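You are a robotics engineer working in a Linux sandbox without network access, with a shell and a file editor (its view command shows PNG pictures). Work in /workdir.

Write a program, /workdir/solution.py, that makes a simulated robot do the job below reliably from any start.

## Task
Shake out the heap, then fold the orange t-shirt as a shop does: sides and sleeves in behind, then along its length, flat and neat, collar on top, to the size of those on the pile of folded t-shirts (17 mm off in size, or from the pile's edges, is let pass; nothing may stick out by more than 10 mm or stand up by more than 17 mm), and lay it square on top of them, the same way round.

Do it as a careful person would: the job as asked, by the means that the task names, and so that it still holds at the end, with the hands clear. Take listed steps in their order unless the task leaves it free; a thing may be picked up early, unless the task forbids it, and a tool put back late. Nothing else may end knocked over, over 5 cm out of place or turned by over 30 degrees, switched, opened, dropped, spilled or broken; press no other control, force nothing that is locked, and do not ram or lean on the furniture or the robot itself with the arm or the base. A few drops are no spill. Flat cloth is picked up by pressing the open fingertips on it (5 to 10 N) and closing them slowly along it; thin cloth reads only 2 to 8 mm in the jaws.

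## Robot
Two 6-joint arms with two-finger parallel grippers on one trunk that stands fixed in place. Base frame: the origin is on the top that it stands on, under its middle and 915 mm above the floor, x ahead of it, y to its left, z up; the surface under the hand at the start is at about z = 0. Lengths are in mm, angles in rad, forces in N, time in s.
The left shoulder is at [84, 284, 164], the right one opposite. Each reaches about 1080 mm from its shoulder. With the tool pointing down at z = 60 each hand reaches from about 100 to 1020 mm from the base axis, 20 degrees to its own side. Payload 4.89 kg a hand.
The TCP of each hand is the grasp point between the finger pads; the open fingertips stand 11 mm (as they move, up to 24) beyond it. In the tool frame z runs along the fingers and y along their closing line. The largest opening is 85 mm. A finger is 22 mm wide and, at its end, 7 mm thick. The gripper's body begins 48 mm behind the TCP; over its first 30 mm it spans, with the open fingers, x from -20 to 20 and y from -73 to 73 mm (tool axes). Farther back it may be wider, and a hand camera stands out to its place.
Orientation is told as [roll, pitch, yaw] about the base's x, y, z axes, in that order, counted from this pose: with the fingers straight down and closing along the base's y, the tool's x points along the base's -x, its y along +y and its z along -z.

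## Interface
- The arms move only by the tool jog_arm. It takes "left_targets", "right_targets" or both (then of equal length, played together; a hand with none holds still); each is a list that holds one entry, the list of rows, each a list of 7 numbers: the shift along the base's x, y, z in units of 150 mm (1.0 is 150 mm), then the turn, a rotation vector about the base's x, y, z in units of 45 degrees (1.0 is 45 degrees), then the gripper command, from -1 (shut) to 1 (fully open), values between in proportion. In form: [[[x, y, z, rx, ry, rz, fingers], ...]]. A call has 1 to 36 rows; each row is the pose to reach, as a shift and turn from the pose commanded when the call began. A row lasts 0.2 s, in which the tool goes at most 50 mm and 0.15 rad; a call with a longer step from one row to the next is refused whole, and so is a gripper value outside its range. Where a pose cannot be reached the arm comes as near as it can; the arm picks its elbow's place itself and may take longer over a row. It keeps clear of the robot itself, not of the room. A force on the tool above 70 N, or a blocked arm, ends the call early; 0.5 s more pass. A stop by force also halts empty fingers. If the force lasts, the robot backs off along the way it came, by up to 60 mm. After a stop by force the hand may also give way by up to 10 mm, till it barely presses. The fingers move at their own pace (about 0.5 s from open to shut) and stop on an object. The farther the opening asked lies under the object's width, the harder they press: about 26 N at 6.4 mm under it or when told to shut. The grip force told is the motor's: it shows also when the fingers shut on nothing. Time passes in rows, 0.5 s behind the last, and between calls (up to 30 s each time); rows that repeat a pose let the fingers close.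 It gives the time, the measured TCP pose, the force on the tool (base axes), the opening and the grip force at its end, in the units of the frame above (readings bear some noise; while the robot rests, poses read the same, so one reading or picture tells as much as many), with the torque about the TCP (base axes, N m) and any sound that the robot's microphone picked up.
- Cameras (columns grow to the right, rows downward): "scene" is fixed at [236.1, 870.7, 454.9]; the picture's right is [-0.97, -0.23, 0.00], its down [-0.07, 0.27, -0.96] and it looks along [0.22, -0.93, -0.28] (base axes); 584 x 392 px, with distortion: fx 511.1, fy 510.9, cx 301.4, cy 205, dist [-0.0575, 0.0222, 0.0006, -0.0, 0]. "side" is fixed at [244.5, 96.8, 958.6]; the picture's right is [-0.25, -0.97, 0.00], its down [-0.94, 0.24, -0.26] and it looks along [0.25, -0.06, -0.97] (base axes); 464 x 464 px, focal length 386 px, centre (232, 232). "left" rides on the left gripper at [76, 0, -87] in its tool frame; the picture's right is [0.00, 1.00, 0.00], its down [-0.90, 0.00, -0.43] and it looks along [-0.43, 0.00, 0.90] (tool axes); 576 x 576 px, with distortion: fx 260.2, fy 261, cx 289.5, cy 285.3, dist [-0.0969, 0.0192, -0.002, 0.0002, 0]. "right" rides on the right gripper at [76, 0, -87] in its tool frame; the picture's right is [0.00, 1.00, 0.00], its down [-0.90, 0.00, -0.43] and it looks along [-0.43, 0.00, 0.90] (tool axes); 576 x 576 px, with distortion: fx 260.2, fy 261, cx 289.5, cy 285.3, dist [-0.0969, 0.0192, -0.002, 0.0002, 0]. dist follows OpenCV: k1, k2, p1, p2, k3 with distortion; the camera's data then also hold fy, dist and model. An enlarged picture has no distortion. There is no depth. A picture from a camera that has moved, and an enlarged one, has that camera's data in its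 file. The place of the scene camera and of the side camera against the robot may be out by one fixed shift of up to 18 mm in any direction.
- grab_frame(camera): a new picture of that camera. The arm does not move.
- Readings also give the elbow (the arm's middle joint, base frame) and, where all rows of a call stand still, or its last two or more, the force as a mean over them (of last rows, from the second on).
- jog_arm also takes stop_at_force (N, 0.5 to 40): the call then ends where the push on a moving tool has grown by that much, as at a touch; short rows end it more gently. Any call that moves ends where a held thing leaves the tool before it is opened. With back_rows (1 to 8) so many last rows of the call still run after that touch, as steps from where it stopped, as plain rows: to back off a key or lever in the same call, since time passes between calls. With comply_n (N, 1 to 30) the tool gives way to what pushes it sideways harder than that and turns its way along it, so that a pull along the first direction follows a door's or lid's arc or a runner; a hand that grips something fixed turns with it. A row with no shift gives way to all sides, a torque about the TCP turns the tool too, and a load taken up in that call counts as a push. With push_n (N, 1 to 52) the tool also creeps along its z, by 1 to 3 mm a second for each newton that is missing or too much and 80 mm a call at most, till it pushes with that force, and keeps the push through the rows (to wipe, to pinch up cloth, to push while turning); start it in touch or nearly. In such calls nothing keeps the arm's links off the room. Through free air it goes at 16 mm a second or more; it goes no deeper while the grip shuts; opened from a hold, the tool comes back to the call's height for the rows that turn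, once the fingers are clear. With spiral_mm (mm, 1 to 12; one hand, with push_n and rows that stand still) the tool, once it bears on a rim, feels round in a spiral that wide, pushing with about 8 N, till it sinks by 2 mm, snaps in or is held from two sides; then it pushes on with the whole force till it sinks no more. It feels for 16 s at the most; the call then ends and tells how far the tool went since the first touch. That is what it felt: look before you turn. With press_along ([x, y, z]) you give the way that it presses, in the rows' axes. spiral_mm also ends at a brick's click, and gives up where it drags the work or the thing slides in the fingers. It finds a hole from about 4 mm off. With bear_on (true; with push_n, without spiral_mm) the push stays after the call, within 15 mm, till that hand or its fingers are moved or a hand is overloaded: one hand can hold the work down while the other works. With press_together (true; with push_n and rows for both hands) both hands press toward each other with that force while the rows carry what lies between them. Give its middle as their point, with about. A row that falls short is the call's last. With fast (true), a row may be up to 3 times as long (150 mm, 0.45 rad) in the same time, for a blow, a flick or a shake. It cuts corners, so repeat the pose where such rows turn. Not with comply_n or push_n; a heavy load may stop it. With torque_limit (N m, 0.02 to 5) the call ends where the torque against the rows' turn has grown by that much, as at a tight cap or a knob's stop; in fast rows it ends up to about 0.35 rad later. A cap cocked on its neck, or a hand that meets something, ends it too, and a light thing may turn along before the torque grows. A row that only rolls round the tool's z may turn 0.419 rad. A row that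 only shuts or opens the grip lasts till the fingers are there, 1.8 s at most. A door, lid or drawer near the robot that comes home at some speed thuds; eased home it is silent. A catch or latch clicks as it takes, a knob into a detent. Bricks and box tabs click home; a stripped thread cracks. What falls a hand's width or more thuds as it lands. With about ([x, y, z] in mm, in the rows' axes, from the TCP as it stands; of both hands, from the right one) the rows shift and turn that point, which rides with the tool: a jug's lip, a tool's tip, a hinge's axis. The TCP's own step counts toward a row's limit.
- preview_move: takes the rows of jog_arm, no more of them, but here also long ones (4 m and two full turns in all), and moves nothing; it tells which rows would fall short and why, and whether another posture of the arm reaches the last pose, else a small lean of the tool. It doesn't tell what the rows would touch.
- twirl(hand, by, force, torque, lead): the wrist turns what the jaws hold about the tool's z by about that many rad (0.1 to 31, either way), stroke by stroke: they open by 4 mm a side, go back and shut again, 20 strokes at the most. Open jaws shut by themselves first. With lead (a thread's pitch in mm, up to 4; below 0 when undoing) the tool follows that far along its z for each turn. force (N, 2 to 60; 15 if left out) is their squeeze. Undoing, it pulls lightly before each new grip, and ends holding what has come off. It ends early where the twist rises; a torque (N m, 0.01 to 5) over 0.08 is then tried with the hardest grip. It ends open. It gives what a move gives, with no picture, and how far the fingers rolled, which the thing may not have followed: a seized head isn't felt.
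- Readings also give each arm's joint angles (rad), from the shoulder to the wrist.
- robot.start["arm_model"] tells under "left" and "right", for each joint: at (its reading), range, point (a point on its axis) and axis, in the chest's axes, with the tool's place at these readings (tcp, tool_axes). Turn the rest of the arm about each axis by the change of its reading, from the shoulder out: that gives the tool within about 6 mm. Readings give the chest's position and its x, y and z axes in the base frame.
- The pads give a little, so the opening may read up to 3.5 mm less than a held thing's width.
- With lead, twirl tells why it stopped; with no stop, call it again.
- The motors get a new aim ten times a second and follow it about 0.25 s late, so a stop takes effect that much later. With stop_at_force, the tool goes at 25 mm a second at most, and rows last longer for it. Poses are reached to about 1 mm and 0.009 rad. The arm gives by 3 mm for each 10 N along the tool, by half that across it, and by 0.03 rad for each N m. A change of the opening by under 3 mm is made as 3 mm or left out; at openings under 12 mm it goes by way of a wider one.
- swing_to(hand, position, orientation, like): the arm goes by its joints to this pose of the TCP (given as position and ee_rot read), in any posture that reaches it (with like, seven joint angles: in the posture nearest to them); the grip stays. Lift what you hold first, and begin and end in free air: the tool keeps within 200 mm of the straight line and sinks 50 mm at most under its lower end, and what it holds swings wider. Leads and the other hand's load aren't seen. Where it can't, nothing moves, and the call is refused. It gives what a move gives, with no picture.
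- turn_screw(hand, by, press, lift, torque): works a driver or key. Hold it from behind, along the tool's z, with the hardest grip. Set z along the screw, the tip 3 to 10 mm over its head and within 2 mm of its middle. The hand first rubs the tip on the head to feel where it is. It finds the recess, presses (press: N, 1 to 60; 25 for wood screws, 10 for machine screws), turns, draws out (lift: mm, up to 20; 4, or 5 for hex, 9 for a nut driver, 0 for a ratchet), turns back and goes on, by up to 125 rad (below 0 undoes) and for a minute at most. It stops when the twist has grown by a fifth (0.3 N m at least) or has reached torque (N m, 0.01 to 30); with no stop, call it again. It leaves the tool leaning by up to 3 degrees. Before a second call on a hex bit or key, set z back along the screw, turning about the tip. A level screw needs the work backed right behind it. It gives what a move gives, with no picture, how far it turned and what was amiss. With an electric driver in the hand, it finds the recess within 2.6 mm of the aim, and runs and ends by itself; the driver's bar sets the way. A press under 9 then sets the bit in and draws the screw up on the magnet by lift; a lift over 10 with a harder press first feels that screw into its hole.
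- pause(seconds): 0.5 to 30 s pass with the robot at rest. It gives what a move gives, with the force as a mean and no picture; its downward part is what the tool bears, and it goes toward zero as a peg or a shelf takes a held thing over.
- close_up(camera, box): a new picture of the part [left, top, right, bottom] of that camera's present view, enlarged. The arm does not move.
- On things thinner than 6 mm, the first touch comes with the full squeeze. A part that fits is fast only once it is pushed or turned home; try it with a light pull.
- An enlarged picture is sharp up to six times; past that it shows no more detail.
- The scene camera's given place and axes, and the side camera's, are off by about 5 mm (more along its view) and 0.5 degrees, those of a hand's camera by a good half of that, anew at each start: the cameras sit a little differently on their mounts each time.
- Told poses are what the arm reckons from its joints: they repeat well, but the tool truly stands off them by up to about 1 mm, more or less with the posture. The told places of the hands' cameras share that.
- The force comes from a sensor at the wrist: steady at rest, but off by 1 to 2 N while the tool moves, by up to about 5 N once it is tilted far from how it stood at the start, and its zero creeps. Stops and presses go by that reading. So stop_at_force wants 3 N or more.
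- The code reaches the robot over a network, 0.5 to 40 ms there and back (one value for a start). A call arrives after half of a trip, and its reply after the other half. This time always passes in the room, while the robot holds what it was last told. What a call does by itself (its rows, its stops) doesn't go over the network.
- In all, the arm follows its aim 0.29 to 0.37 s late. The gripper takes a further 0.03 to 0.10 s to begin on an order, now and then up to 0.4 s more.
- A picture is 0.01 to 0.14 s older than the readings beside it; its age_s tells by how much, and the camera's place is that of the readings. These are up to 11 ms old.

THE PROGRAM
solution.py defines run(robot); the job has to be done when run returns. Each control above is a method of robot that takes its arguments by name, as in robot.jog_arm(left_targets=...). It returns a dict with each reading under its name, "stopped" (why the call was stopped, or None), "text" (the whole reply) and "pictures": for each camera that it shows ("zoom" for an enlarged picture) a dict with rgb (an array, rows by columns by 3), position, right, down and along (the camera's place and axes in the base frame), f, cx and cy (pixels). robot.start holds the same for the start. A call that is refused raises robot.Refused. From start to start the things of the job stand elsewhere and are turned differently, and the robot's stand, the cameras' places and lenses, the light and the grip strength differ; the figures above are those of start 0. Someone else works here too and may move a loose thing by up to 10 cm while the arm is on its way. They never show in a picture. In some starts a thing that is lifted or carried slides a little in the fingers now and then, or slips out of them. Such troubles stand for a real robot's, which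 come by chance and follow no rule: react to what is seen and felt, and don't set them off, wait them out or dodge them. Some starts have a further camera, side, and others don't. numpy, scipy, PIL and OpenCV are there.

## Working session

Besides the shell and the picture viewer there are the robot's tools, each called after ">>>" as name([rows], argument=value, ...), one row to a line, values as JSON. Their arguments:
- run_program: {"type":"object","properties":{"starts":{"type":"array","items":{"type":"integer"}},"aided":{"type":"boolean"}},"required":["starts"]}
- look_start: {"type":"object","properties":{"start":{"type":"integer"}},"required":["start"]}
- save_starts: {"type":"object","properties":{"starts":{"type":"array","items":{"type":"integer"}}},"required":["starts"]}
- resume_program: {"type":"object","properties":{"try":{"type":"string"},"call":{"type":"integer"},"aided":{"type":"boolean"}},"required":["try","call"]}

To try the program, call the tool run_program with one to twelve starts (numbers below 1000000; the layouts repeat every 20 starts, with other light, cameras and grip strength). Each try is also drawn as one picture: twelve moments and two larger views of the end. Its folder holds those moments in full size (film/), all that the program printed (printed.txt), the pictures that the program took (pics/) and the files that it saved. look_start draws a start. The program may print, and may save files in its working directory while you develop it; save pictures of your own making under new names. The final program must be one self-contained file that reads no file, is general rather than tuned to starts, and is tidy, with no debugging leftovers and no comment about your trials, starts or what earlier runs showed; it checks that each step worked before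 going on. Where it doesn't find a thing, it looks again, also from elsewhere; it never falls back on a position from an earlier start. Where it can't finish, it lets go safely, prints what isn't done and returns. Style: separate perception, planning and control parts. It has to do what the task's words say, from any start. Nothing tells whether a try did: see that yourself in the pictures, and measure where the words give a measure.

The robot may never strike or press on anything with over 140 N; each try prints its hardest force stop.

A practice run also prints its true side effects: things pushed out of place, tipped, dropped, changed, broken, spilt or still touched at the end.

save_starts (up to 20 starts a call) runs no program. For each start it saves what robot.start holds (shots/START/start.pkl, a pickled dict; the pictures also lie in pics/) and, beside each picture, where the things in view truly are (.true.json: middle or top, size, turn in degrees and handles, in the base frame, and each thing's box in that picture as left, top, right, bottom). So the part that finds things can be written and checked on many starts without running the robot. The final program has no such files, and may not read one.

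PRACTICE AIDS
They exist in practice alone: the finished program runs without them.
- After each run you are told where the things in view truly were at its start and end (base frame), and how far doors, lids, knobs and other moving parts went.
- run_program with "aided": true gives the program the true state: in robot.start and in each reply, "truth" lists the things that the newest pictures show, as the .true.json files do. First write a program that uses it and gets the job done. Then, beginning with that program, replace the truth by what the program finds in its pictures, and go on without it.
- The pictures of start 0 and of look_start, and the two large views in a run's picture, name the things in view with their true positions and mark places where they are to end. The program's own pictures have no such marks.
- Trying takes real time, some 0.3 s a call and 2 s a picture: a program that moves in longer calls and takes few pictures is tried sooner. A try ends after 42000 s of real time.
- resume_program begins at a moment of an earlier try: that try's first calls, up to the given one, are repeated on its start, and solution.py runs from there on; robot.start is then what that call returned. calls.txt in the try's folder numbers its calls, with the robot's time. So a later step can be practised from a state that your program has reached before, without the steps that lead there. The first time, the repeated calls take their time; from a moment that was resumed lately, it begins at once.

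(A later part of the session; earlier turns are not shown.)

View /tmp/m.png

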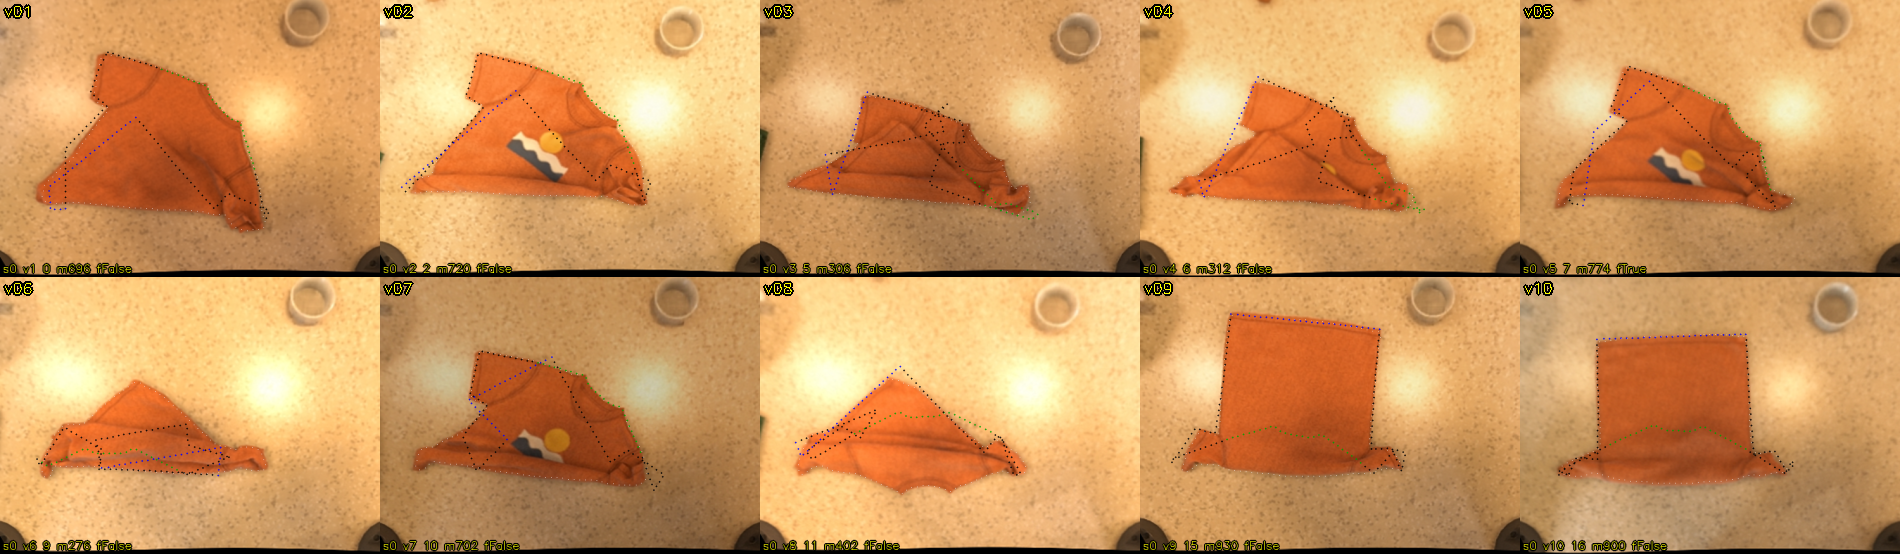

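```bash
cd /workdir && ls -la . src dev && cat src/a_base.py && cat src/b_cam.py
```

```text
.:
total 52
drwxr-xr-x  8 agent agent  4096 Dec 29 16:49 .
drwxr-xr-x 22 root  root   4096 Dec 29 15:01 ..
drwxr-xr-x  2 agent agent  4096 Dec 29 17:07 dev
drwxr-xr-x  2 agent agent  4096 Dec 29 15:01 pics
drwxr-xr-x 36 agent agent  4096 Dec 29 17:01 runs
drwxr-xr-x 22 agent agent  4096 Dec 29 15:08 shots
-rw-r--r--  1 agent agent 16185 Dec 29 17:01 solution.py
drwxr-xr-x  2 agent agent  4096 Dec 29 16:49 src
drwxr-xr-x  3 agent agent  4096 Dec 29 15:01 start0

dev:
total 88
drwxr-xr-x 2 agent agent  4096 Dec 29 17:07 .
drwxr-xr-x 8 agent agent  4096 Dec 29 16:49 ..
-rw-r--r-- 1 agent agent  1272 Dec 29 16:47 body.py
-rw-r--r-- 1 agent agent  1924 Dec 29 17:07 carry_search.py
-rw-r--r-- 1 agent agent   748 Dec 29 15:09 e1.py
-rw-r--r-- 1 agent agent   920 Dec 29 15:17 e2.py
-rw-r--r-- 1 agent agent  3044 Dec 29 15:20 e3.py
-rw-r--r-- 1 agent agent 13633 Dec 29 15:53 e4.py
-rw-r--r-- 1 agent agent  2127 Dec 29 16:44 e5.py
-rw-r--r-- 1 agent agent  2269 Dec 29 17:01 e6.py
-rw-r--r-- 1 agent agent  3221 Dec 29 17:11 hooks.py
-rw-r--r-- 1 agent agent  1707 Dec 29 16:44 kin.py
-rw-r--r-- 1 agent agent  6193 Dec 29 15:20 lib0.py
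-rw-r--r-- 1 agent agent  8177 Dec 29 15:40 match.py
-rw-r--r-- 1 agent agent  2457 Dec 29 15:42 mock.py
-rw-r--r-- 1 agent agent   794 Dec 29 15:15 mont.py
-rw-r--r-- 1 agent agent   772 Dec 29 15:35 orth.py

src:
total 40
drwxr-xr-x 2 agent agent  4096 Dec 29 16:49 .
drwxr-xr-x 8 agent agent  4096 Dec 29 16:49 ..
-rw-r--r-- 1 agent agent   803 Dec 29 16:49 a_base.py
-rw-r--r-- 1 agent agent 13593 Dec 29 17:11 b_cam.py
-rw-r--r-- 1 agent agent 10175 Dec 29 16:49 d_control.py
"""Shake out a heaped t-shirt, fold it as a shop does and lay it on the pile.

Lengths are in mm and angles in rad, in the robot's base frame.
"""
import cv2
import numpy as np
from scipy import ndimage as ndi
from scipy.spatial import cKDTree
from scipy.spatial.transform import Rotation

HANDS = ("left", "right")
SIDE = {"left": 1, "right": -1}
OTHER = {"left": "right", "right": "left"}


class Setback(Exception):
    """A step did not work out."""


def unit(v):
    return np.asarray(v, float) / (np.linalg.norm(v) + 1e-12)


def normal(v):
    return np.array([-v[1], v[0]])


def heading(v):
    return np.arctan2(v[1], v[0])


def wrap(angle):
    return (angle + np.pi) % (2 * np.pi) - np.pi


def turn(angle):
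    c, s = np.cos(angle), np.sin(angle)
    return np.array([[c, -s], [s, c]])


# ---------------------------------------------------------------- perception

def project(picture, points):
    """The pixels of points in a picture; far outside it for points that it cannot show."""
    d = np.asarray(points, float) - picture["position"]
    depth = d @ np.asarray(picture["along"], float)
    x, y = (d @ np.asarray(picture[axis], float) / np.maximum(depth, 1.0) for axis in ("right", "down"))
    r2 = x * x + y * y
    hidden = (depth <= 1) | (r2 > 3.5)
    if picture.get("dist") is not None:
        k1, k2, p1, p2, k3 = picture["dist"]
        k = 1 + r2 * (k1 + r2 * (k2 + r2 * k3))
        x, y = x * k + 2 * p1 * x * y + p2 * (r2 + 2 * x * x), y * k + p1 * (r2 + 2 * y * y) + 2 * p2 * x * y
    pixels = np.stack([picture["f"] * x + picture["cx"], picture.get("fy", picture["f"]) * y + picture["cy"]], -1)
    return np.where(hidden[..., None], -1e4, pixels)


class Grid:
    """A part of the counter, divided into cells, as seen from straight above."""

    CELL = 2.0

    def __init__(self, x_range, y_range):
        self.corner = np.array([x_range[1], y_range[1]], float)
        self.shape = (int(np.ptp(x_range) / self.CELL), int(np.ptp(y_range) / self.CELL))
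        self.points = self.corner - self.CELL * np.moveaxis(np.indices(self.shape), 0, -1)

    def cells(self, points):
        return (self.corner - points) / self.CELL

    def view(self, picture, z):
        """The picture laid on the level z, and its hues against the counter's: green and blue to red."""
        pixels = project(picture, np.dstack([self.points, np.full(self.shape, z)])).astype(np.float32)
        rgb = cv2.remap(np.ascontiguousarray(picture["rgb"]), pixels[..., 0], pixels[..., 1], cv2.INTER_LINEAR)
        seen = rgb.sum(-1) > 45
        hues = np.log((rgb[..., 1:] + 3.0) / (rgb[..., :1] + 3.0))
        warm = hues[seen & (hues[..., 0] > -0.5) & (hues[..., 0] < -0.1)]
        return rgb, hues - (np.median(warm, 0) if len(warm) else 0), seen

    def depth(self, mask):
        """How far each cell lies inside a region; negative outside."""
        inner, outer = (cv2.distanceTransform(m.astype(np.uint8), cv2.DIST_L2, 5) for m in (mask, ~mask))
        return (np.where(mask, inner - 0.5, 0.5 - outer) * self.CELL).clip(-300, 300)


def largest(mask):
    count, labels, stats, _ = cv2.connectedComponentsWithStats(mask.astype(np.uint8))
    return labels == 1 + np.argmax(stats[1:, cv2.CC_STAT_AREA]) if count > 1 else mask


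def resample(ring, step):
    """Evenly spaced points round a closed outline, counter-clockwise, and their outward normals."""
    if cv2.contourArea(ring.astype(np.float32), True) < 0:
        ring = ring[::-1]
    ring = np.vstack([ring, ring[:1]])
    run = np.r_[0, np.cumsum(np.linalg.norm(np.diff(ring, axis=0), axis=1))]
    at = np.arange(0, run[-1] - step / 2, step)
    points = np.stack([np.interp(at, run, ring[:, k]) for k in (0, 1)], 1)
    along = np.roll(points, -2, 0) - np.roll(points, 2, 0)
    along /= np.linalg.norm(along, axis=1, keepdims=True) + 1e-9
    return points, np.stack([along[:, 1], -along[:, 0]], 1)


class Outline:
    """The orange shirt's silhouette on a level, from one picture or several."""

    def __init__(self, pictures, grid, z=3.0):
        self.grid, total, weight, printed = grid, 0.0, 1e-6, False
        for picture in pictures:
            self.rgb, hues, seen = grid.view(picture, z)
            green, blue = hues[..., 0], hues[..., 1]
            orange = ndi.binary_opening(seen & (green < -0.27) & (blue < -0.25), np.ones((2, 2)))
            nearby = ndi.binary_fill_holes(grid.depth(grid.depth(orange) > -50) > 50)
            ink = ndi.binary_opening(seen & nearby & ~orange & ((blue > 0.35) | (blue < -0.4)), np.ones((3, 3)))
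            cloth = ndi.binary_fill_holes(largest(orange | (nearby & (grid.depth(ink) > -12))))
            total = total + seen * grid.depth(cloth).clip(-15, 15)
            weight = weight + seen
            printed = printed | (cloth & (blue > 0.6))
        self.mask = ndi.binary_fill_holes(largest(total / weight > 0))
        self.points = grid.points[self.mask]
        self.area = len(self.points) * grid.CELL ** 2
        if self.area < 6000:
            raise Setback("the shirt is not in view")
        self.middle = self.points.mean(0)
        self.print = grid.points[printed & self.mask]
        self.shows_front = len(self.print) > 40
        self.depths = grid.depth(self.mask)
        ring = max(cv2.findContours(self.mask.astype(np.uint8), cv2.RETR_EXTERNAL, cv2.CHAIN_APPROX_NONE)[0], key=len)
        self.edge, self.normals = resample(ndi.gaussian_filter1d(grid.points[ring[:, 0, 1], ring[:, 0, 0]], 1.0, 0, mode="wrap"), 6.0)
        self.edge += self.normals * grid.CELL / 2

    def depth(self, points):
        cells = np.moveaxis(self.grid.cells(np.asarray(points, float)), -1, 0)
        return ndi.map_coordinates(self.depths, cells.reshape(2, -1), order=1, mode="nearest").reshape(cells.shape[1:])

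    def rim(self, inside, out, reach=200.0):
        """Where the outline is left on the way from a point inside it in the direction out."""
        steps = np.arange(0, reach)
        outside = np.nonzero(self.depth(inside + steps[:, None] * out) < 0)[0]
        return inside + out * (steps[outside[0]] if len(outside) else reach)

    def tip(self, point):
        """The outline's point next to a given one, and the way that the cloth points there."""
        end = self.edge[np.argmin(np.linalg.norm(self.edge - point, axis=1))]
        return end, unit(end - self.points[np.linalg.norm(self.points - end, axis=1) < 45].mean(0))


# The flat shirt's pattern: u runs across it, v along it from the collar's top.
HALF_PATTERN = np.array([(157, -436), (159, -300), (165, -182), (208, -189), (252, -107), (138, -42), (51, 0), (30, -11)], float)
PATTERN = np.vstack([HALF_PATTERN, HALF_PATTERN[::-1] * [-1, 1]])
HEM_CORNER, ARMPIT, CUFF, SLEEVE_TIP, SHOULDER = HALF_PATTERN[[0, 2, 3, 4, 5]]
LENGTH = -HEM_CORNER[1]
EDGE, EDGE_NORMALS = resample(PATTERN, 6.0)
FABRIC = np.array([(u, v) for u in np.arange(-258, 259, 4.0) for v in np.arange(-438, 3, 4.0)
                   if cv2.pointPolygonTest(PATTERN.astype(np.float32), (u, v), False) >= 0])
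CHEST = (abs(FABRIC[:, 0]) < 80) & (abs(FABRIC[:, 1] + 172) < 64)


class Lay:
    """The pattern placed on the counter and folded along straight lines."""

    def __init__(self, angle, shift, folds=(), matched=0.0):
        self.angle, self.shift, self.folds, self.matched = angle, np.asarray(shift, float), folds, matched
        self.across, self.up = turn(angle).T

    def flat(self, fabric):
        return np.asarray(fabric, float) @ turn(self.angle).T + self.shift

    def own(self, points):
        return (points - self.shift) @ turn(self.angle)

    def place(self, fabric):
        points = self.flat(fabric)
        for out, level in self.folds:
            points = points - np.clip(2 * (points @ out - level) - 6, 0, None)[..., None] * out
        return points


def likely_lays(outline):
    """Placings of the pattern that many of the outline's points vote for."""
    between = heading(outline.normals.T)[:, None] - heading(EDGE_NORMALS.T)
    pivot, angles = np.array([0, -LENGTH / 2]), np.radians(np.arange(0, 360, 3))
    votes = np.zeros((len(angles), 100, 100), np.float32)
    for k, angle in enumerate(angles):
        i, j = np.nonzero(np.cos(between - angle) > 0.97)
        bins = np.rint((outline.edge[i] - (EDGE[j] - pivot) @ turn(angle).T - outline.middle) / 6 + 50).astype(int)
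        np.add.at(votes[k], tuple(bins[((bins >= 0) & (bins < 100)).all(1)].T), 1)
        votes[k] = cv2.GaussianBlur(votes[k], (0, 0), 1.0)
    peaks = np.argwhere((votes == ndi.maximum_filter(votes, (5, 9, 9), mode="wrap")) & (votes > 0.25 * votes.max()))
    peaks = peaks[np.argsort(-votes[tuple(peaks.T)])[:40]]
    return [Lay(angles[k], outline.middle + (np.array([i, j]) - 50) * 6 - turn(angles[k]) @ pivot) for k, i, j in peaks]


def snug(outline, lay):
    """The placing, moved so that the pattern's edge lies best on the outline."""
    tree = cKDTree(outline.edge)
    for reach in (16, 12, 9, 7, 6):
        points = lay.flat(EDGE)
        distance, nearest = tree.query(points)
        near = (distance < reach) & (((EDGE_NORMALS @ turn(lay.angle).T) * outline.normals[nearest]).sum(1) > 0.8)
        if near.sum() < 8:
            break
        middle, out = points[near].mean(0), outline.normals[nearest[near]]
        arm = points[near] - middle
        slopes = np.c_[out, (arm[:, 0] * out[:, 1] - arm[:, 1] * out[:, 0]) / 100]
        misses = ((outline.edge[nearest[near]] - points[near]) * out).sum(1)
        step = np.linalg.solve(slopes.T @ slopes + 0.5 * np.eye(3), slopes.T @ misses)
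        lay = Lay(lay.angle + step[2] / 100, turn(step[2] / 100) @ (lay.shift - middle) + middle + step[:2], (), 6.0 * near.sum())
    return lay


def straight_edges(outline):
    """The outline's straight stretches, which may be folds, as outward normals and levels."""
    lines, ring = [], outline.edge.astype(np.float32)
    for points, slack, least in ((ring, 9, 45), (cv2.convexHull(ring, clockwise=False)[:, 0], 6, 70)):
        corners = cv2.approxPolyDP(points, slack, True)[:, 0]
        for a, b in zip(corners, np.roll(corners, -1, 0)):
            length, out = np.linalg.norm(b - a), -normal(unit(b - a))
            run = (ring - a) @ unit(b - a)
            near = ring[(run > 0) & (run < length) & (abs((ring - a) @ out) < 25) & (outline.normals @ out > 0.85)]
            if length > least and len(near) > 4:
                line = cv2.fitLine(near, cv2.DIST_HUBER, 0, 0.01, 0.01)[:, 0]
                out = normal(line[:2]) * np.sign(normal(line[:2]) @ out)
                if not any(out @ o > 0.999 and abs(o @ line[2:] - level) < 5 for o, level in lines):
                    lines.append((out, out @ line[2:]))
    return lines


def read_lay(outline):
    """The placing of the pattern, with up to three folds, that explains the outline best."""
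    lines, coarse = straight_edges(outline), outline.mask[1::3, 1::3]

    def covered(points):
        cells = np.clip((outline.grid.cells(points - 1) / 3).astype(int), 0, np.array(coarse.shape) - 1)
        mask = np.zeros_like(coarse)
        mask[tuple(cells.T)] = True
        return mask

    def misfit(lay):
        points = lay.place(FABRIC)
        wrong = np.count_nonzero(covered(points) != coarse) + 3 * np.count_nonzero(printed & ~covered(points[CHEST]))
        return 36.0 * wrong + 1200 * len(lay.folds) - 8 * lay.matched

    def with_folds(lay):
        for _ in range(3):
            edge = lay.place(EDGE)
            folded = [Lay(lay.angle, lay.shift, lay.folds + (line,), lay.matched) for line in lines
                      if (edge @ line[0]).max() > line[1] + 18]
            best = min([lay] + folded, key=misfit)
            if best is lay:
                break
            lay = best
        return lay

    printed = covered(outline.print)
    lays = sorted((snug(outline, lay) for lay in likely_lays(outline)), key=lambda lay: -lay.matched)
    return min(map(with_folds, lays[:20]), key=misfit)


class Block:
    """Something folded to a rectangle: its middle, the way its collar points, its size and top."""

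    def __init__(self, middle, up, width, length, top=0.0):
        self.middle, self.up, self.left = middle, up, normal(up)
        self.width, self.length, self.top = width, length, top

    def at(self, along, aside=0.0):
        return self.middle + self.up * along + self.left * aside


def box_round(points, up):
    """The rectangle round points whose length runs about along up, turned to fit their sides."""
    def spans(direction):
        return np.percentile(points @ np.c_[direction, normal(direction)], [1.5, 98.5], axis=0)
    up = min((turn(a) @ up for a in np.radians(np.arange(-12, 12.1, 0.5))), key=lambda d: np.prod(np.diff(spans(d), axis=0)))
    ends = np.percentile(points @ up, [0.02, 99.98]) + [-1, 1]
    sides = spans(up)[:, 1]
    return Block(up * ends.mean() + normal(up) * sides.mean(), up, np.ptp(sides) / 0.97, np.ptp(ends))


def find_pile(pictures, grid):
    """The top shirt of the pile: the cool-coloured rectangle on which the pictures agree."""
    def region(z):
        views = [grid.view(picture, z) for picture in pictures]
        masks = [ndi.binary_opening(seen & (hues[..., 1] > 0.62), np.ones((5, 5))) for _, hues, seen in views]
        count, labels, stats, _ = cv2.connectedComponentsWithStats(np.all(masks, 0).astype(np.uint8))
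        for k in np.argsort(-stats[1:, cv2.CC_STAT_AREA]) + 1:
            points = grid.points[labels == k].astype(np.float32)
            size = sorted(cv2.minAreaRect(points)[1])
            if 140 < size[0] and size[1] < 300 and len(points) * grid.CELL ** 2 > 0.8 * np.prod(size):
                either = ndi.binary_propagation(labels == k, mask=np.any(masks, 0) & (grid.depth(labels == k) > -25))
                return len(points) / either.sum(), z, points, views
        return 0.0, z, None, None

    agreement, level, points, views = max(map(region, np.arange(16.0, 80, 4)), key=lambda found: found[0])
    if agreement < 0.85:
        return None
    _, size, degrees = cv2.minAreaRect(points)
    block = box_round(points, turn(np.radians(degrees) + (size[1] > size[0]) * np.pi / 2)[:, 0])
    along = (points - block.middle) @ block.up
    if np.sum(along > block.length / 2 - 16) > np.sum(along < 16 - block.length / 2):
        block = Block(block.middle, -block.up, block.width, block.length)
    block.top = level
    return block
```

```bash
cd /workdir && cat src/d_control.py && cat dev/hooks.py && cat dev/e6.py
```

```text
# ---------------------------------------------------------------- control
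# A hand's state is [x, y, z, yaw, lean x, lean y, opening]: the fingers point down, turned by
# yaw about the vertical, then swung towards the horizontal direction lean by its length.

TOOL_DOWN = np.diag([-1.0, 1.0, -1.0])
OPEN = 85.0


def state(xy, z, yaw=0.0, opening=OPEN, lean=(0.0, 0.0)):
    return np.array([xy[0], xy[1], z, yaw, lean[0], lean[1], opening], float)


def changed(s, by=(0, 0, 0), **new):
    """A copy of a hand's state, shifted and with some of its parts replaced."""
    s = s.copy()
    s[:len(by)] += by
    for name, value in new.items():
        s[{"xy": slice(0, 2), "z": 2, "yaw": 3, "lean": slice(4, 6), "opening": 6}[name]] = value
    return s


def attitude(s):
    return Rotation.from_rotvec([s[5], -s[4], 0.0]) * Rotation.from_rotvec([0.0, 0.0, s[3]])


def tip_reach(opening):
    """How far the fingertips stand beyond the tool's point."""
    return float(np.interp(opening, [0, 15, 30, 45, 60, 85], [24.2, 24.2, 23.8, 21.8, 19.0, 10.9]))


def gaps(a, a_radii, b, b_radii):
    """The least gap between two sets of capsules, each given by its two ends and its radius."""
    u, v = (a[:, 1] - a[:, 0])[:, None], (b[:, 1] - b[:, 0])[None]
    w = a[:, None, 0] - b[None, :, 0]
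    uu, uv, vv = (u * u).sum(-1) + 1e-6, (u * v).sum(-1), (v * v).sum(-1) + 1e-6
    uw, vw = (u * w).sum(-1), (v * w).sum(-1)
    s = np.clip((uv * vw - vv * uw) / (uu * vv - uv * uv + 1e-6), 0, 1)
    t = np.clip((uv * s + vw) / vv, 0, 1)
    s = np.clip((uv * t - uw) / uu, 0, 1)
    return (np.linalg.norm(w + s[..., None] * u - t[..., None] * v, axis=-1) - a_radii[:, None] - b_radii).min()


class Arm:
    """One arm, elbow up, as a chain of capsules."""

    RADII = np.array([62, 60, 50, 58, 42, 42, 42, 42, 26, 22, 16.0])
    POST, POST_RADIUS = np.array([[[0, 0, 0], [0, 0, 900.0]]]), np.array([45.0])

    def __init__(self, start, hand):
        model = start["arm_model"][hand]
        points = np.array(model["point"]) + start["chest position"]
        across = np.array(model["axis"][1])
        self.side, self.base = SIDE[hand], points[0]
        self.upper, self.fore = (np.linalg.norm(np.cross(points[j] - points[i], across)) for i, j in ((1, 3), (3, 4)))
        self.offsets = (points[[1, 4, 5]] - self.base) @ across
        self.link = abs((points[6] - points[5]) @ model["axis"][5])
        self.tool = (np.array(model["tcp"]) + start["chest position"] - points[5]) @ model["tool_axes"][2]

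    def shape(self, s):
        """The capsules for a hand's state, and the room left to the arm's own limits."""
        p = s[:3]
        x, y, z = (attitude(s).as_matrix() @ TOOL_DOWN).T
        wrist = p - self.tool * z
        radius = np.linalg.norm((wrist - self.base)[:2])
        azimuth = heading(wrist - self.base) - np.arcsin(np.clip(self.offsets[2] / radius, -1, 1))
        out = np.array([np.cos(azimuth), np.sin(azimuth), 0.0])
        across = np.array([-out[1], out[0], 0.0])
        ahead = unit(np.cross(z, across))
        knee = wrist - self.link * ahead
        r, h = (knee - self.base) @ out, knee[2] - self.base[2]
        span = np.hypot(r, h)
        bend = np.arccos(np.clip((span ** 2 - self.upper ** 2 - self.fore ** 2) / (2 * self.upper * self.fore), -1, 1))
        slope = np.arctan2(r, h) - np.arctan2(self.fore * np.sin(bend), self.upper + self.fore * np.cos(bend))
        elbow = self.base + self.upper * (np.sin(slope) * out + [0, 0, np.cos(slope)])
        root = knee + across * (self.offsets[1] - self.offsets[2])
        offset = self.offsets[0] * across
        parts = np.array([
            (self.base * [1, 1, 0], self.base), (self.base, self.base + offset), (self.base + offset, elbow + offset),
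            (elbow + offset, elbow), (elbow, root), (root + 15 * self.side * across, knee),
            (knee - 15 * ahead, wrist), (wrist - 15 * z, p - 85 * z),
            (p - 55 * z + 48 * y, p - 55 * z - 48 * y), (p - 95 * z + 30 * x, p - 95 * z + 76 * x),
            (p + s[6] / 2 * y, p - s[6] / 2 * y)])
        roll = np.arctan2(-x @ np.cross(ahead, z), -x @ ahead)
        roll = s[3] - azimuth + wrap(roll - s[3] + azimuth)
        room = min(self.upper + self.fore - span + 5, span - 145, radius - abs(self.offsets[2]),
                   200 * (3.05 - abs(roll)), 200 * (slope + 1.6), 100 * (0.95 - abs(z @ across)),
                   gaps(parts[5:], self.RADII[5:], parts[:3], self.RADII[:3]),
                   gaps(parts[2:], self.RADII[2:], self.POST, self.POST_RADIUS) + 10,
                   (parts[4:10, :, 2].min(1) - self.RADII[4:10]).min() + 10)
        return parts, room


class Rig:
    """Moves both hands along checked paths and keeps track of what they were told."""

    SAFE = 12.0

    def __init__(self, robot):
        self.robot, self.reply = robot, robot.start
        self.arms = {hand: Arm(robot.start, hand) for hand in HANDS}
        self.at = {hand: state((0, 0), 0, opening=min(OPEN, robot.start[hand + "_width"])) for hand in HANDS}
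        self.adopt_measured()

    def adopt_measured(self):
        for hand in HANDS:
            turned = Rotation.from_euler("xyz", self.reply[hand + "_ee_rot"])
            fingers = turned.apply([0, 0, -1.0])
            s = changed(self.at[hand], lean=unit(fingers[:2]) * np.arccos(np.clip(-fingers[2], -1, 1)))
            s[:3] = self.reply[hand + "_position"]
            s[3] += (attitude(s).inv() * turned).as_rotvec()[2]
            self.at[hand] = s

    def width(self, hand):
        return self.reply[hand + "_width"]

    def force(self, hand):
        return np.array(self.reply[hand + "_ft_force"])

    def picture(self, hand):
        return self.robot.grab_frame(camera=hand)["pictures"][hand]

    def path(self, legs, step, start=None):
        """Rows through the legs. A leg gives states by hand, and may set its "step" or "rows"."""
        rows = {hand: [(start or self.at)[hand]] for hand in HANDS}
        for leg in legs:
            moves = {hand: leg.get(hand, rows[hand][-1]) - rows[hand][-1] for hand in HANDS}
            pace = leg.get("step", step)
            need = max(max(np.linalg.norm(m[:3]) / pace, (abs(m[3]) + np.linalg.norm(m[4:6])) / (0.42 if step > 50 else 0.14))
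                       for m in moves.values())
            count = max(int(np.ceil(need - 1e-6)), leg.get("rows", 1))
            for hand in HANDS:
                first = rows[hand][-1]
                rows[hand] += [changed(first + moves[hand] * k / count, opening=(first + moves[hand])[6])
                               for k in range(1, count + 1)]
        return {hand: np.array(rows[hand][1:]) for hand in HANDS}

    def clearance(self, path):
        """The least room along a path, also if one arm runs a row behind the other."""
        shapes = {hand: [self.arms[hand].shape(s) for s in path[hand]] for hand in HANDS}
        least = min(room for hand in HANDS for _, room in shapes[hand])
        count = len(path["left"])
        for i in range(count):
            for j in range(max(i - 1, 0), min(i + 2, count)):
                gap = gaps(shapes["left"][i][0], Arm.RADII, shapes["right"][j][0], Arm.RADII)
                least = min(least, gap - 5 if i == j else gap + 10)
        return least

    def play(self, path, **options):
        """Runs a path. Gives why it ended early, or None."""
        moving = [hand for hand in HANDS if not np.allclose(path[hand], self.at[hand])] or HANDS
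        done, count = 0, len(path["left"])
        while done < count:
            end = min(done + 36, count)
            while max(abs(path[hand][done:end, 3] - self.at[hand][3]).max() for hand in moving) > 2.6:
                end -= 1
            targets = {hand + "_targets": [[self.row(hand, s) for s in path[hand][done:end]]] for hand in moving}
            self.reply = self.robot.jog_arm(**targets, **options)
            self.at = {hand: path[hand][end - 1].copy() for hand in HANDS}
            trouble = self.reply["stopped"] or ("out of reach" if "out of reach" in self.reply["text"] else None)
            if trouble:
                self.reply = self.robot.pause(seconds=0.5)
                self.adopt_measured()
                return trouble
            done = end
        return None

    def row(self, hand, s):
        turned = (attitude(s) * attitude(self.at[hand]).inv()).as_rotvec()
        return [*((s[:3] - self.at[hand][:3]) / 150).tolist(), *(turned / (np.pi / 4)).tolist(),
                float(np.clip(s[6] / OPEN * 2 - 1, -1, 1))]

    def move(self, *legs, step=45.0, **options):
        """Runs the legs if they are clear; steps of over 50 mm make a fast move."""
        path = self.path(legs, step)
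        if self.clearance(path) < min(self.SAFE, self.clearance(self.path([{}], step)) - 1):
            raise Setback("the arms have no room for a move")
        trouble = self.play(path, **options, **({"fast": True} if step > 50 else {}))
        if trouble and "stop_at_force" not in options:
            raise Setback(trouble)
        return trouble

    def travel(self, goals, step=110.0):
        """Takes free hands to their goals: together, in turn, or by way of their own sides."""
        raised = {hand: changed(self.at[hand], z=max(self.at[hand][2], 110)) for hand in goals}
        above = {hand: changed(goals[hand], z=max(goals[hand][2], 110)) for hand in goals}
        aside = {hand: state((380, SIDE[hand] * 330), 380, opening=goals[hand][6]) for hand in goals}
        in_turn = [[{hand: above[hand]} for hand in order if hand in goals] for order in (HANDS, HANDS[::-1])]
        for middle in ([above], *in_turn, [aside, above], *([aside, *legs] for legs in in_turn)):
            legs, now = [], dict(self.at)
            for leg in (raised, *middle, goals):
                if not all(np.allclose(s, now[hand]) for hand, s in leg.items()):
                    legs.append(leg)
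                    now.update(leg)
            if not legs:
                return
            if self.clearance(self.path(legs, step)) >= self.SAFE:
                self.move(*legs, step=step)
                return
        raise Setback("the arms have no way to a place")


import os, time, pickle
_T0 = time.time()
def log(*a):
    with open("log.txt", "a") as f: print(*a, file=f)
def _start():
    import re
    m = re.search(r"start(\d+)", os.getcwd())
    return int(m[1]) if m else 0
START = _start()
TRUTH = {}
def truth_of(r):
    t = r.get("truth")
    if t:
        for o in (t["things"] if isinstance(t, dict) else t): TRUTH[o["name"]] = o
def say(rig, tag=""):
    r = rig.reply
    log(f"[{tag}] t={r['clock']:.1f} real={time.time()-_T0:.0f}", *[f"{h[0].upper()} {np.round(r[h + '_position']).astype(int).tolist()} F{r[h + '_ft_force']} w{r[h + '_width']}" for h in HANDS])
def tell():
    o = TRUTH.get("orange t-shirt")
    if o: log("    truth", np.array(o["own_corners"]).astype(int).tolist(), "neck", o["neck"], "open", o["lies_open"], "top", o["top_z"], {k: v for k, v in o.items() if k not in ("own_corners", "neck", "lies_open", "top_z", "name", "centre", "box")})
class Spy:
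    def __init__(s, robot): s._r, s.n = robot, 0; truth_of(robot.start)
    def __getattr__(s, k):
        v = getattr(s._r, k)
        if k in ("start", "Refused"): return v
        def f(**kw):
            s.n += 1
            r = v(**kw); truth_of(r)
            bad = [l for l in r["text"].splitlines() if "reach" in l or "sound" in l]
            if r.get("stopped") or bad: log("    !!", s.n, f"t={r['clock']:.1f}", (r.get("stopped") or "")[:150], *[b[:170] for b in bad])
            return r
        return f
def zoom(rig, cam, point, half, name):
    pic = rig.robot.start["pictures"].get(cam) if cam in ("scene", "side") else None
    pic = pic or rig.robot.grab_frame(camera=cam)["pictures"][cam]
    u, v = project(pic, np.array(point, float)); r = half * pic["f"] / np.linalg.norm(np.array(point) - pic["position"])
    H, W = pic["rgb"].shape[:2]
    box = [int(max(0, u - r)), int(max(0, v - r)), int(min(W, u + r)), int(min(H, v + r))]
    try: cv2.imwrite(name + ".png", rig.robot.close_up(camera=cam, box=box)["pictures"]["zoom"]["rgb"][:, :, ::-1])
    except rig.robot.Refused as e: log("zoom refused", e)
_N = [0]
def snap(o, lay=None, marks=(), text="", rings=()):
    _N[0] += 1
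    im = cv2.resize(o.rgb[:, :, ::-1], None, fx=1.5, fy=1.5, interpolation=cv2.INTER_CUBIC)
    px = lambda P: tuple(np.rint((o.grid.cells(np.asarray(P, float))[::-1] + 0.5) * 1.5 - 0.5).astype(int).tolist())
    for p in o.edge[::2]: cv2.circle(im, px(p), 0, (255, 255, 255), -1)
    if lay is not None:
        for u, p in zip(EDGE[::2], lay.place(EDGE)[::2]): cv2.circle(im, px(p), 1, (255, 0, 0) if u[1] < -430 else (0, 160, 0) if u[1] > -45 else (0, 0, 0), -1)
    for p in marks: cv2.circle(im, px(p), 5, (0, 255, 255), 1)
    for b in rings: cv2.polylines(im, [np.array([px(b.at(a * b.length / 2, s * b.width / 2)) for a, s in ((1, 1), (1, -1), (-1, -1), (-1, 1))])], True, (255, 255, 0), 1)
    text = f"s{START} v{_N[0]} {text}"
    cv2.putText(im, text, (4, im.shape[0] - 8), 0, 0.6, (0, 0, 0), 3); cv2.putText(im, text, (4, im.shape[0] - 8), 0, 0.6, (0, 255, 255), 1)
    cv2.imwrite(f"v{_N[0]:02d}.png", im); log(f"  v{_N[0]}", text); tell()
def load_pic(path):
    import json
    p = json.load(open(path[:-4] + ".json")); p["rgb"] = cv2.imread(path)[:, :, ::-1].copy()
    return p
def run(robot):
    rig = Rig(Spy(robot))
    a, b = np.array([568, 211.]), np.array([531, -104.])
    t_ = unit(b - a); e = normal(t_)
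    site = {"left": a + 15 * t_, "right": b - 15 * t_}
    yaw = {h: heading(e) - SIDE[h] * np.pi / 2 for h in HANDS}
    inner, w0 = CFG["inner"], CFG["w0"]
    def at(h, w, dz): return state(site[h] + e * (max(w, 2) / 2 - inner[h]), tip_reach(w) + dz, yaw[h], w)
    n = [0]
    def shots():
        n[0] += 1
        for h in HANDS: zoom(rig, h, rig.at[h][:3] + attitude(rig.at[h]).apply([0, 0, -18]), 50, f"z{n[0]}_{h}")
        zoom(rig, "scene", rig.at["left"][:3] - [0, 0, 10], 70, f"z{n[0]}_scene")
    rig.travel({h: at(h, w0[h], 40) for h in HANDS})
    P = CFG["press"]
    rig.move({h: at(h, w0[h], 12) for h in HANDS}, {**{h: at(h, w0[h], 1 - P) for h in HANDS}, "rows": 2})
    say(rig, "down")
    rig.move(*[{h: at(h, w0[h] * f, f - P) for h in HANDS} for f in (0.75, 0.5, 0.25, 0, 0)])
    say(rig, "pinched"); shots()
    def tips(h, xy, z, th, w): return state(xy - e * 24 * np.sin(th), z + 24 * np.cos(th), yaw[h], w, e * th)
    p0 = {h: rig.at[h][:2].copy() for h in HANDS}; r = CFG["r"]; th = {h: np.radians(CFG["lean"][h]) for h in HANDS}
    legs = [{h: tips(h, p0[h] - e * r * (1 - np.cos(t)), 0.8 * r * np.sin(t) + CFG["zend"][h] * t / np.pi, th[h] * t / np.pi, 0) for h in HANDS} for t in np.linspace(0, np.pi, 9)[1:]]
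    rig.move(*legs[:4]); say(rig, "up"); shots()
    rig.move(*legs[4:]); say(rig, "over"); shots()
    p1 = dict(rig.at)
    rig.move(*[{h: changed(p1[h], (*(-e * CFG["release"][h][k][0]), CFG["release"][h][k][1]), opening=CFG["release"][h][k][2]) for h in HANDS} for k in range(4)])
    say(rig, "released")
    rig.move({h: changed(rig.at[h], (0, 0, 45), lean=(0, 0), opening=85) for h in HANDS}, step=100)
    n[0] += 1
    for h in HANDS: zoom(rig, h, [*(p0[h] - 2 * r * e), 5], 70, f"z{n[0]}_{h}")
    zoom(rig, "scene", [*(p0["left"] - 2 * r * e), 5], 90, f"z{n[0]}_scene"); tell()
CFG = dict(inner={"left": 20, "right": 20}, w0={"left": 32, "right": 32}, press=2.0, r=48, lean={"left": 40, "right": 0}, zend={"left": 12, "right": 8},
           release={"left": [(0, 2, 16), (5, 3, 16), (20, 6, 16), (35, 14, 16)], "right": [(8, 0, 20), (16, 0, 30), (35, 0, 30), (55, 0, 30)]})
```

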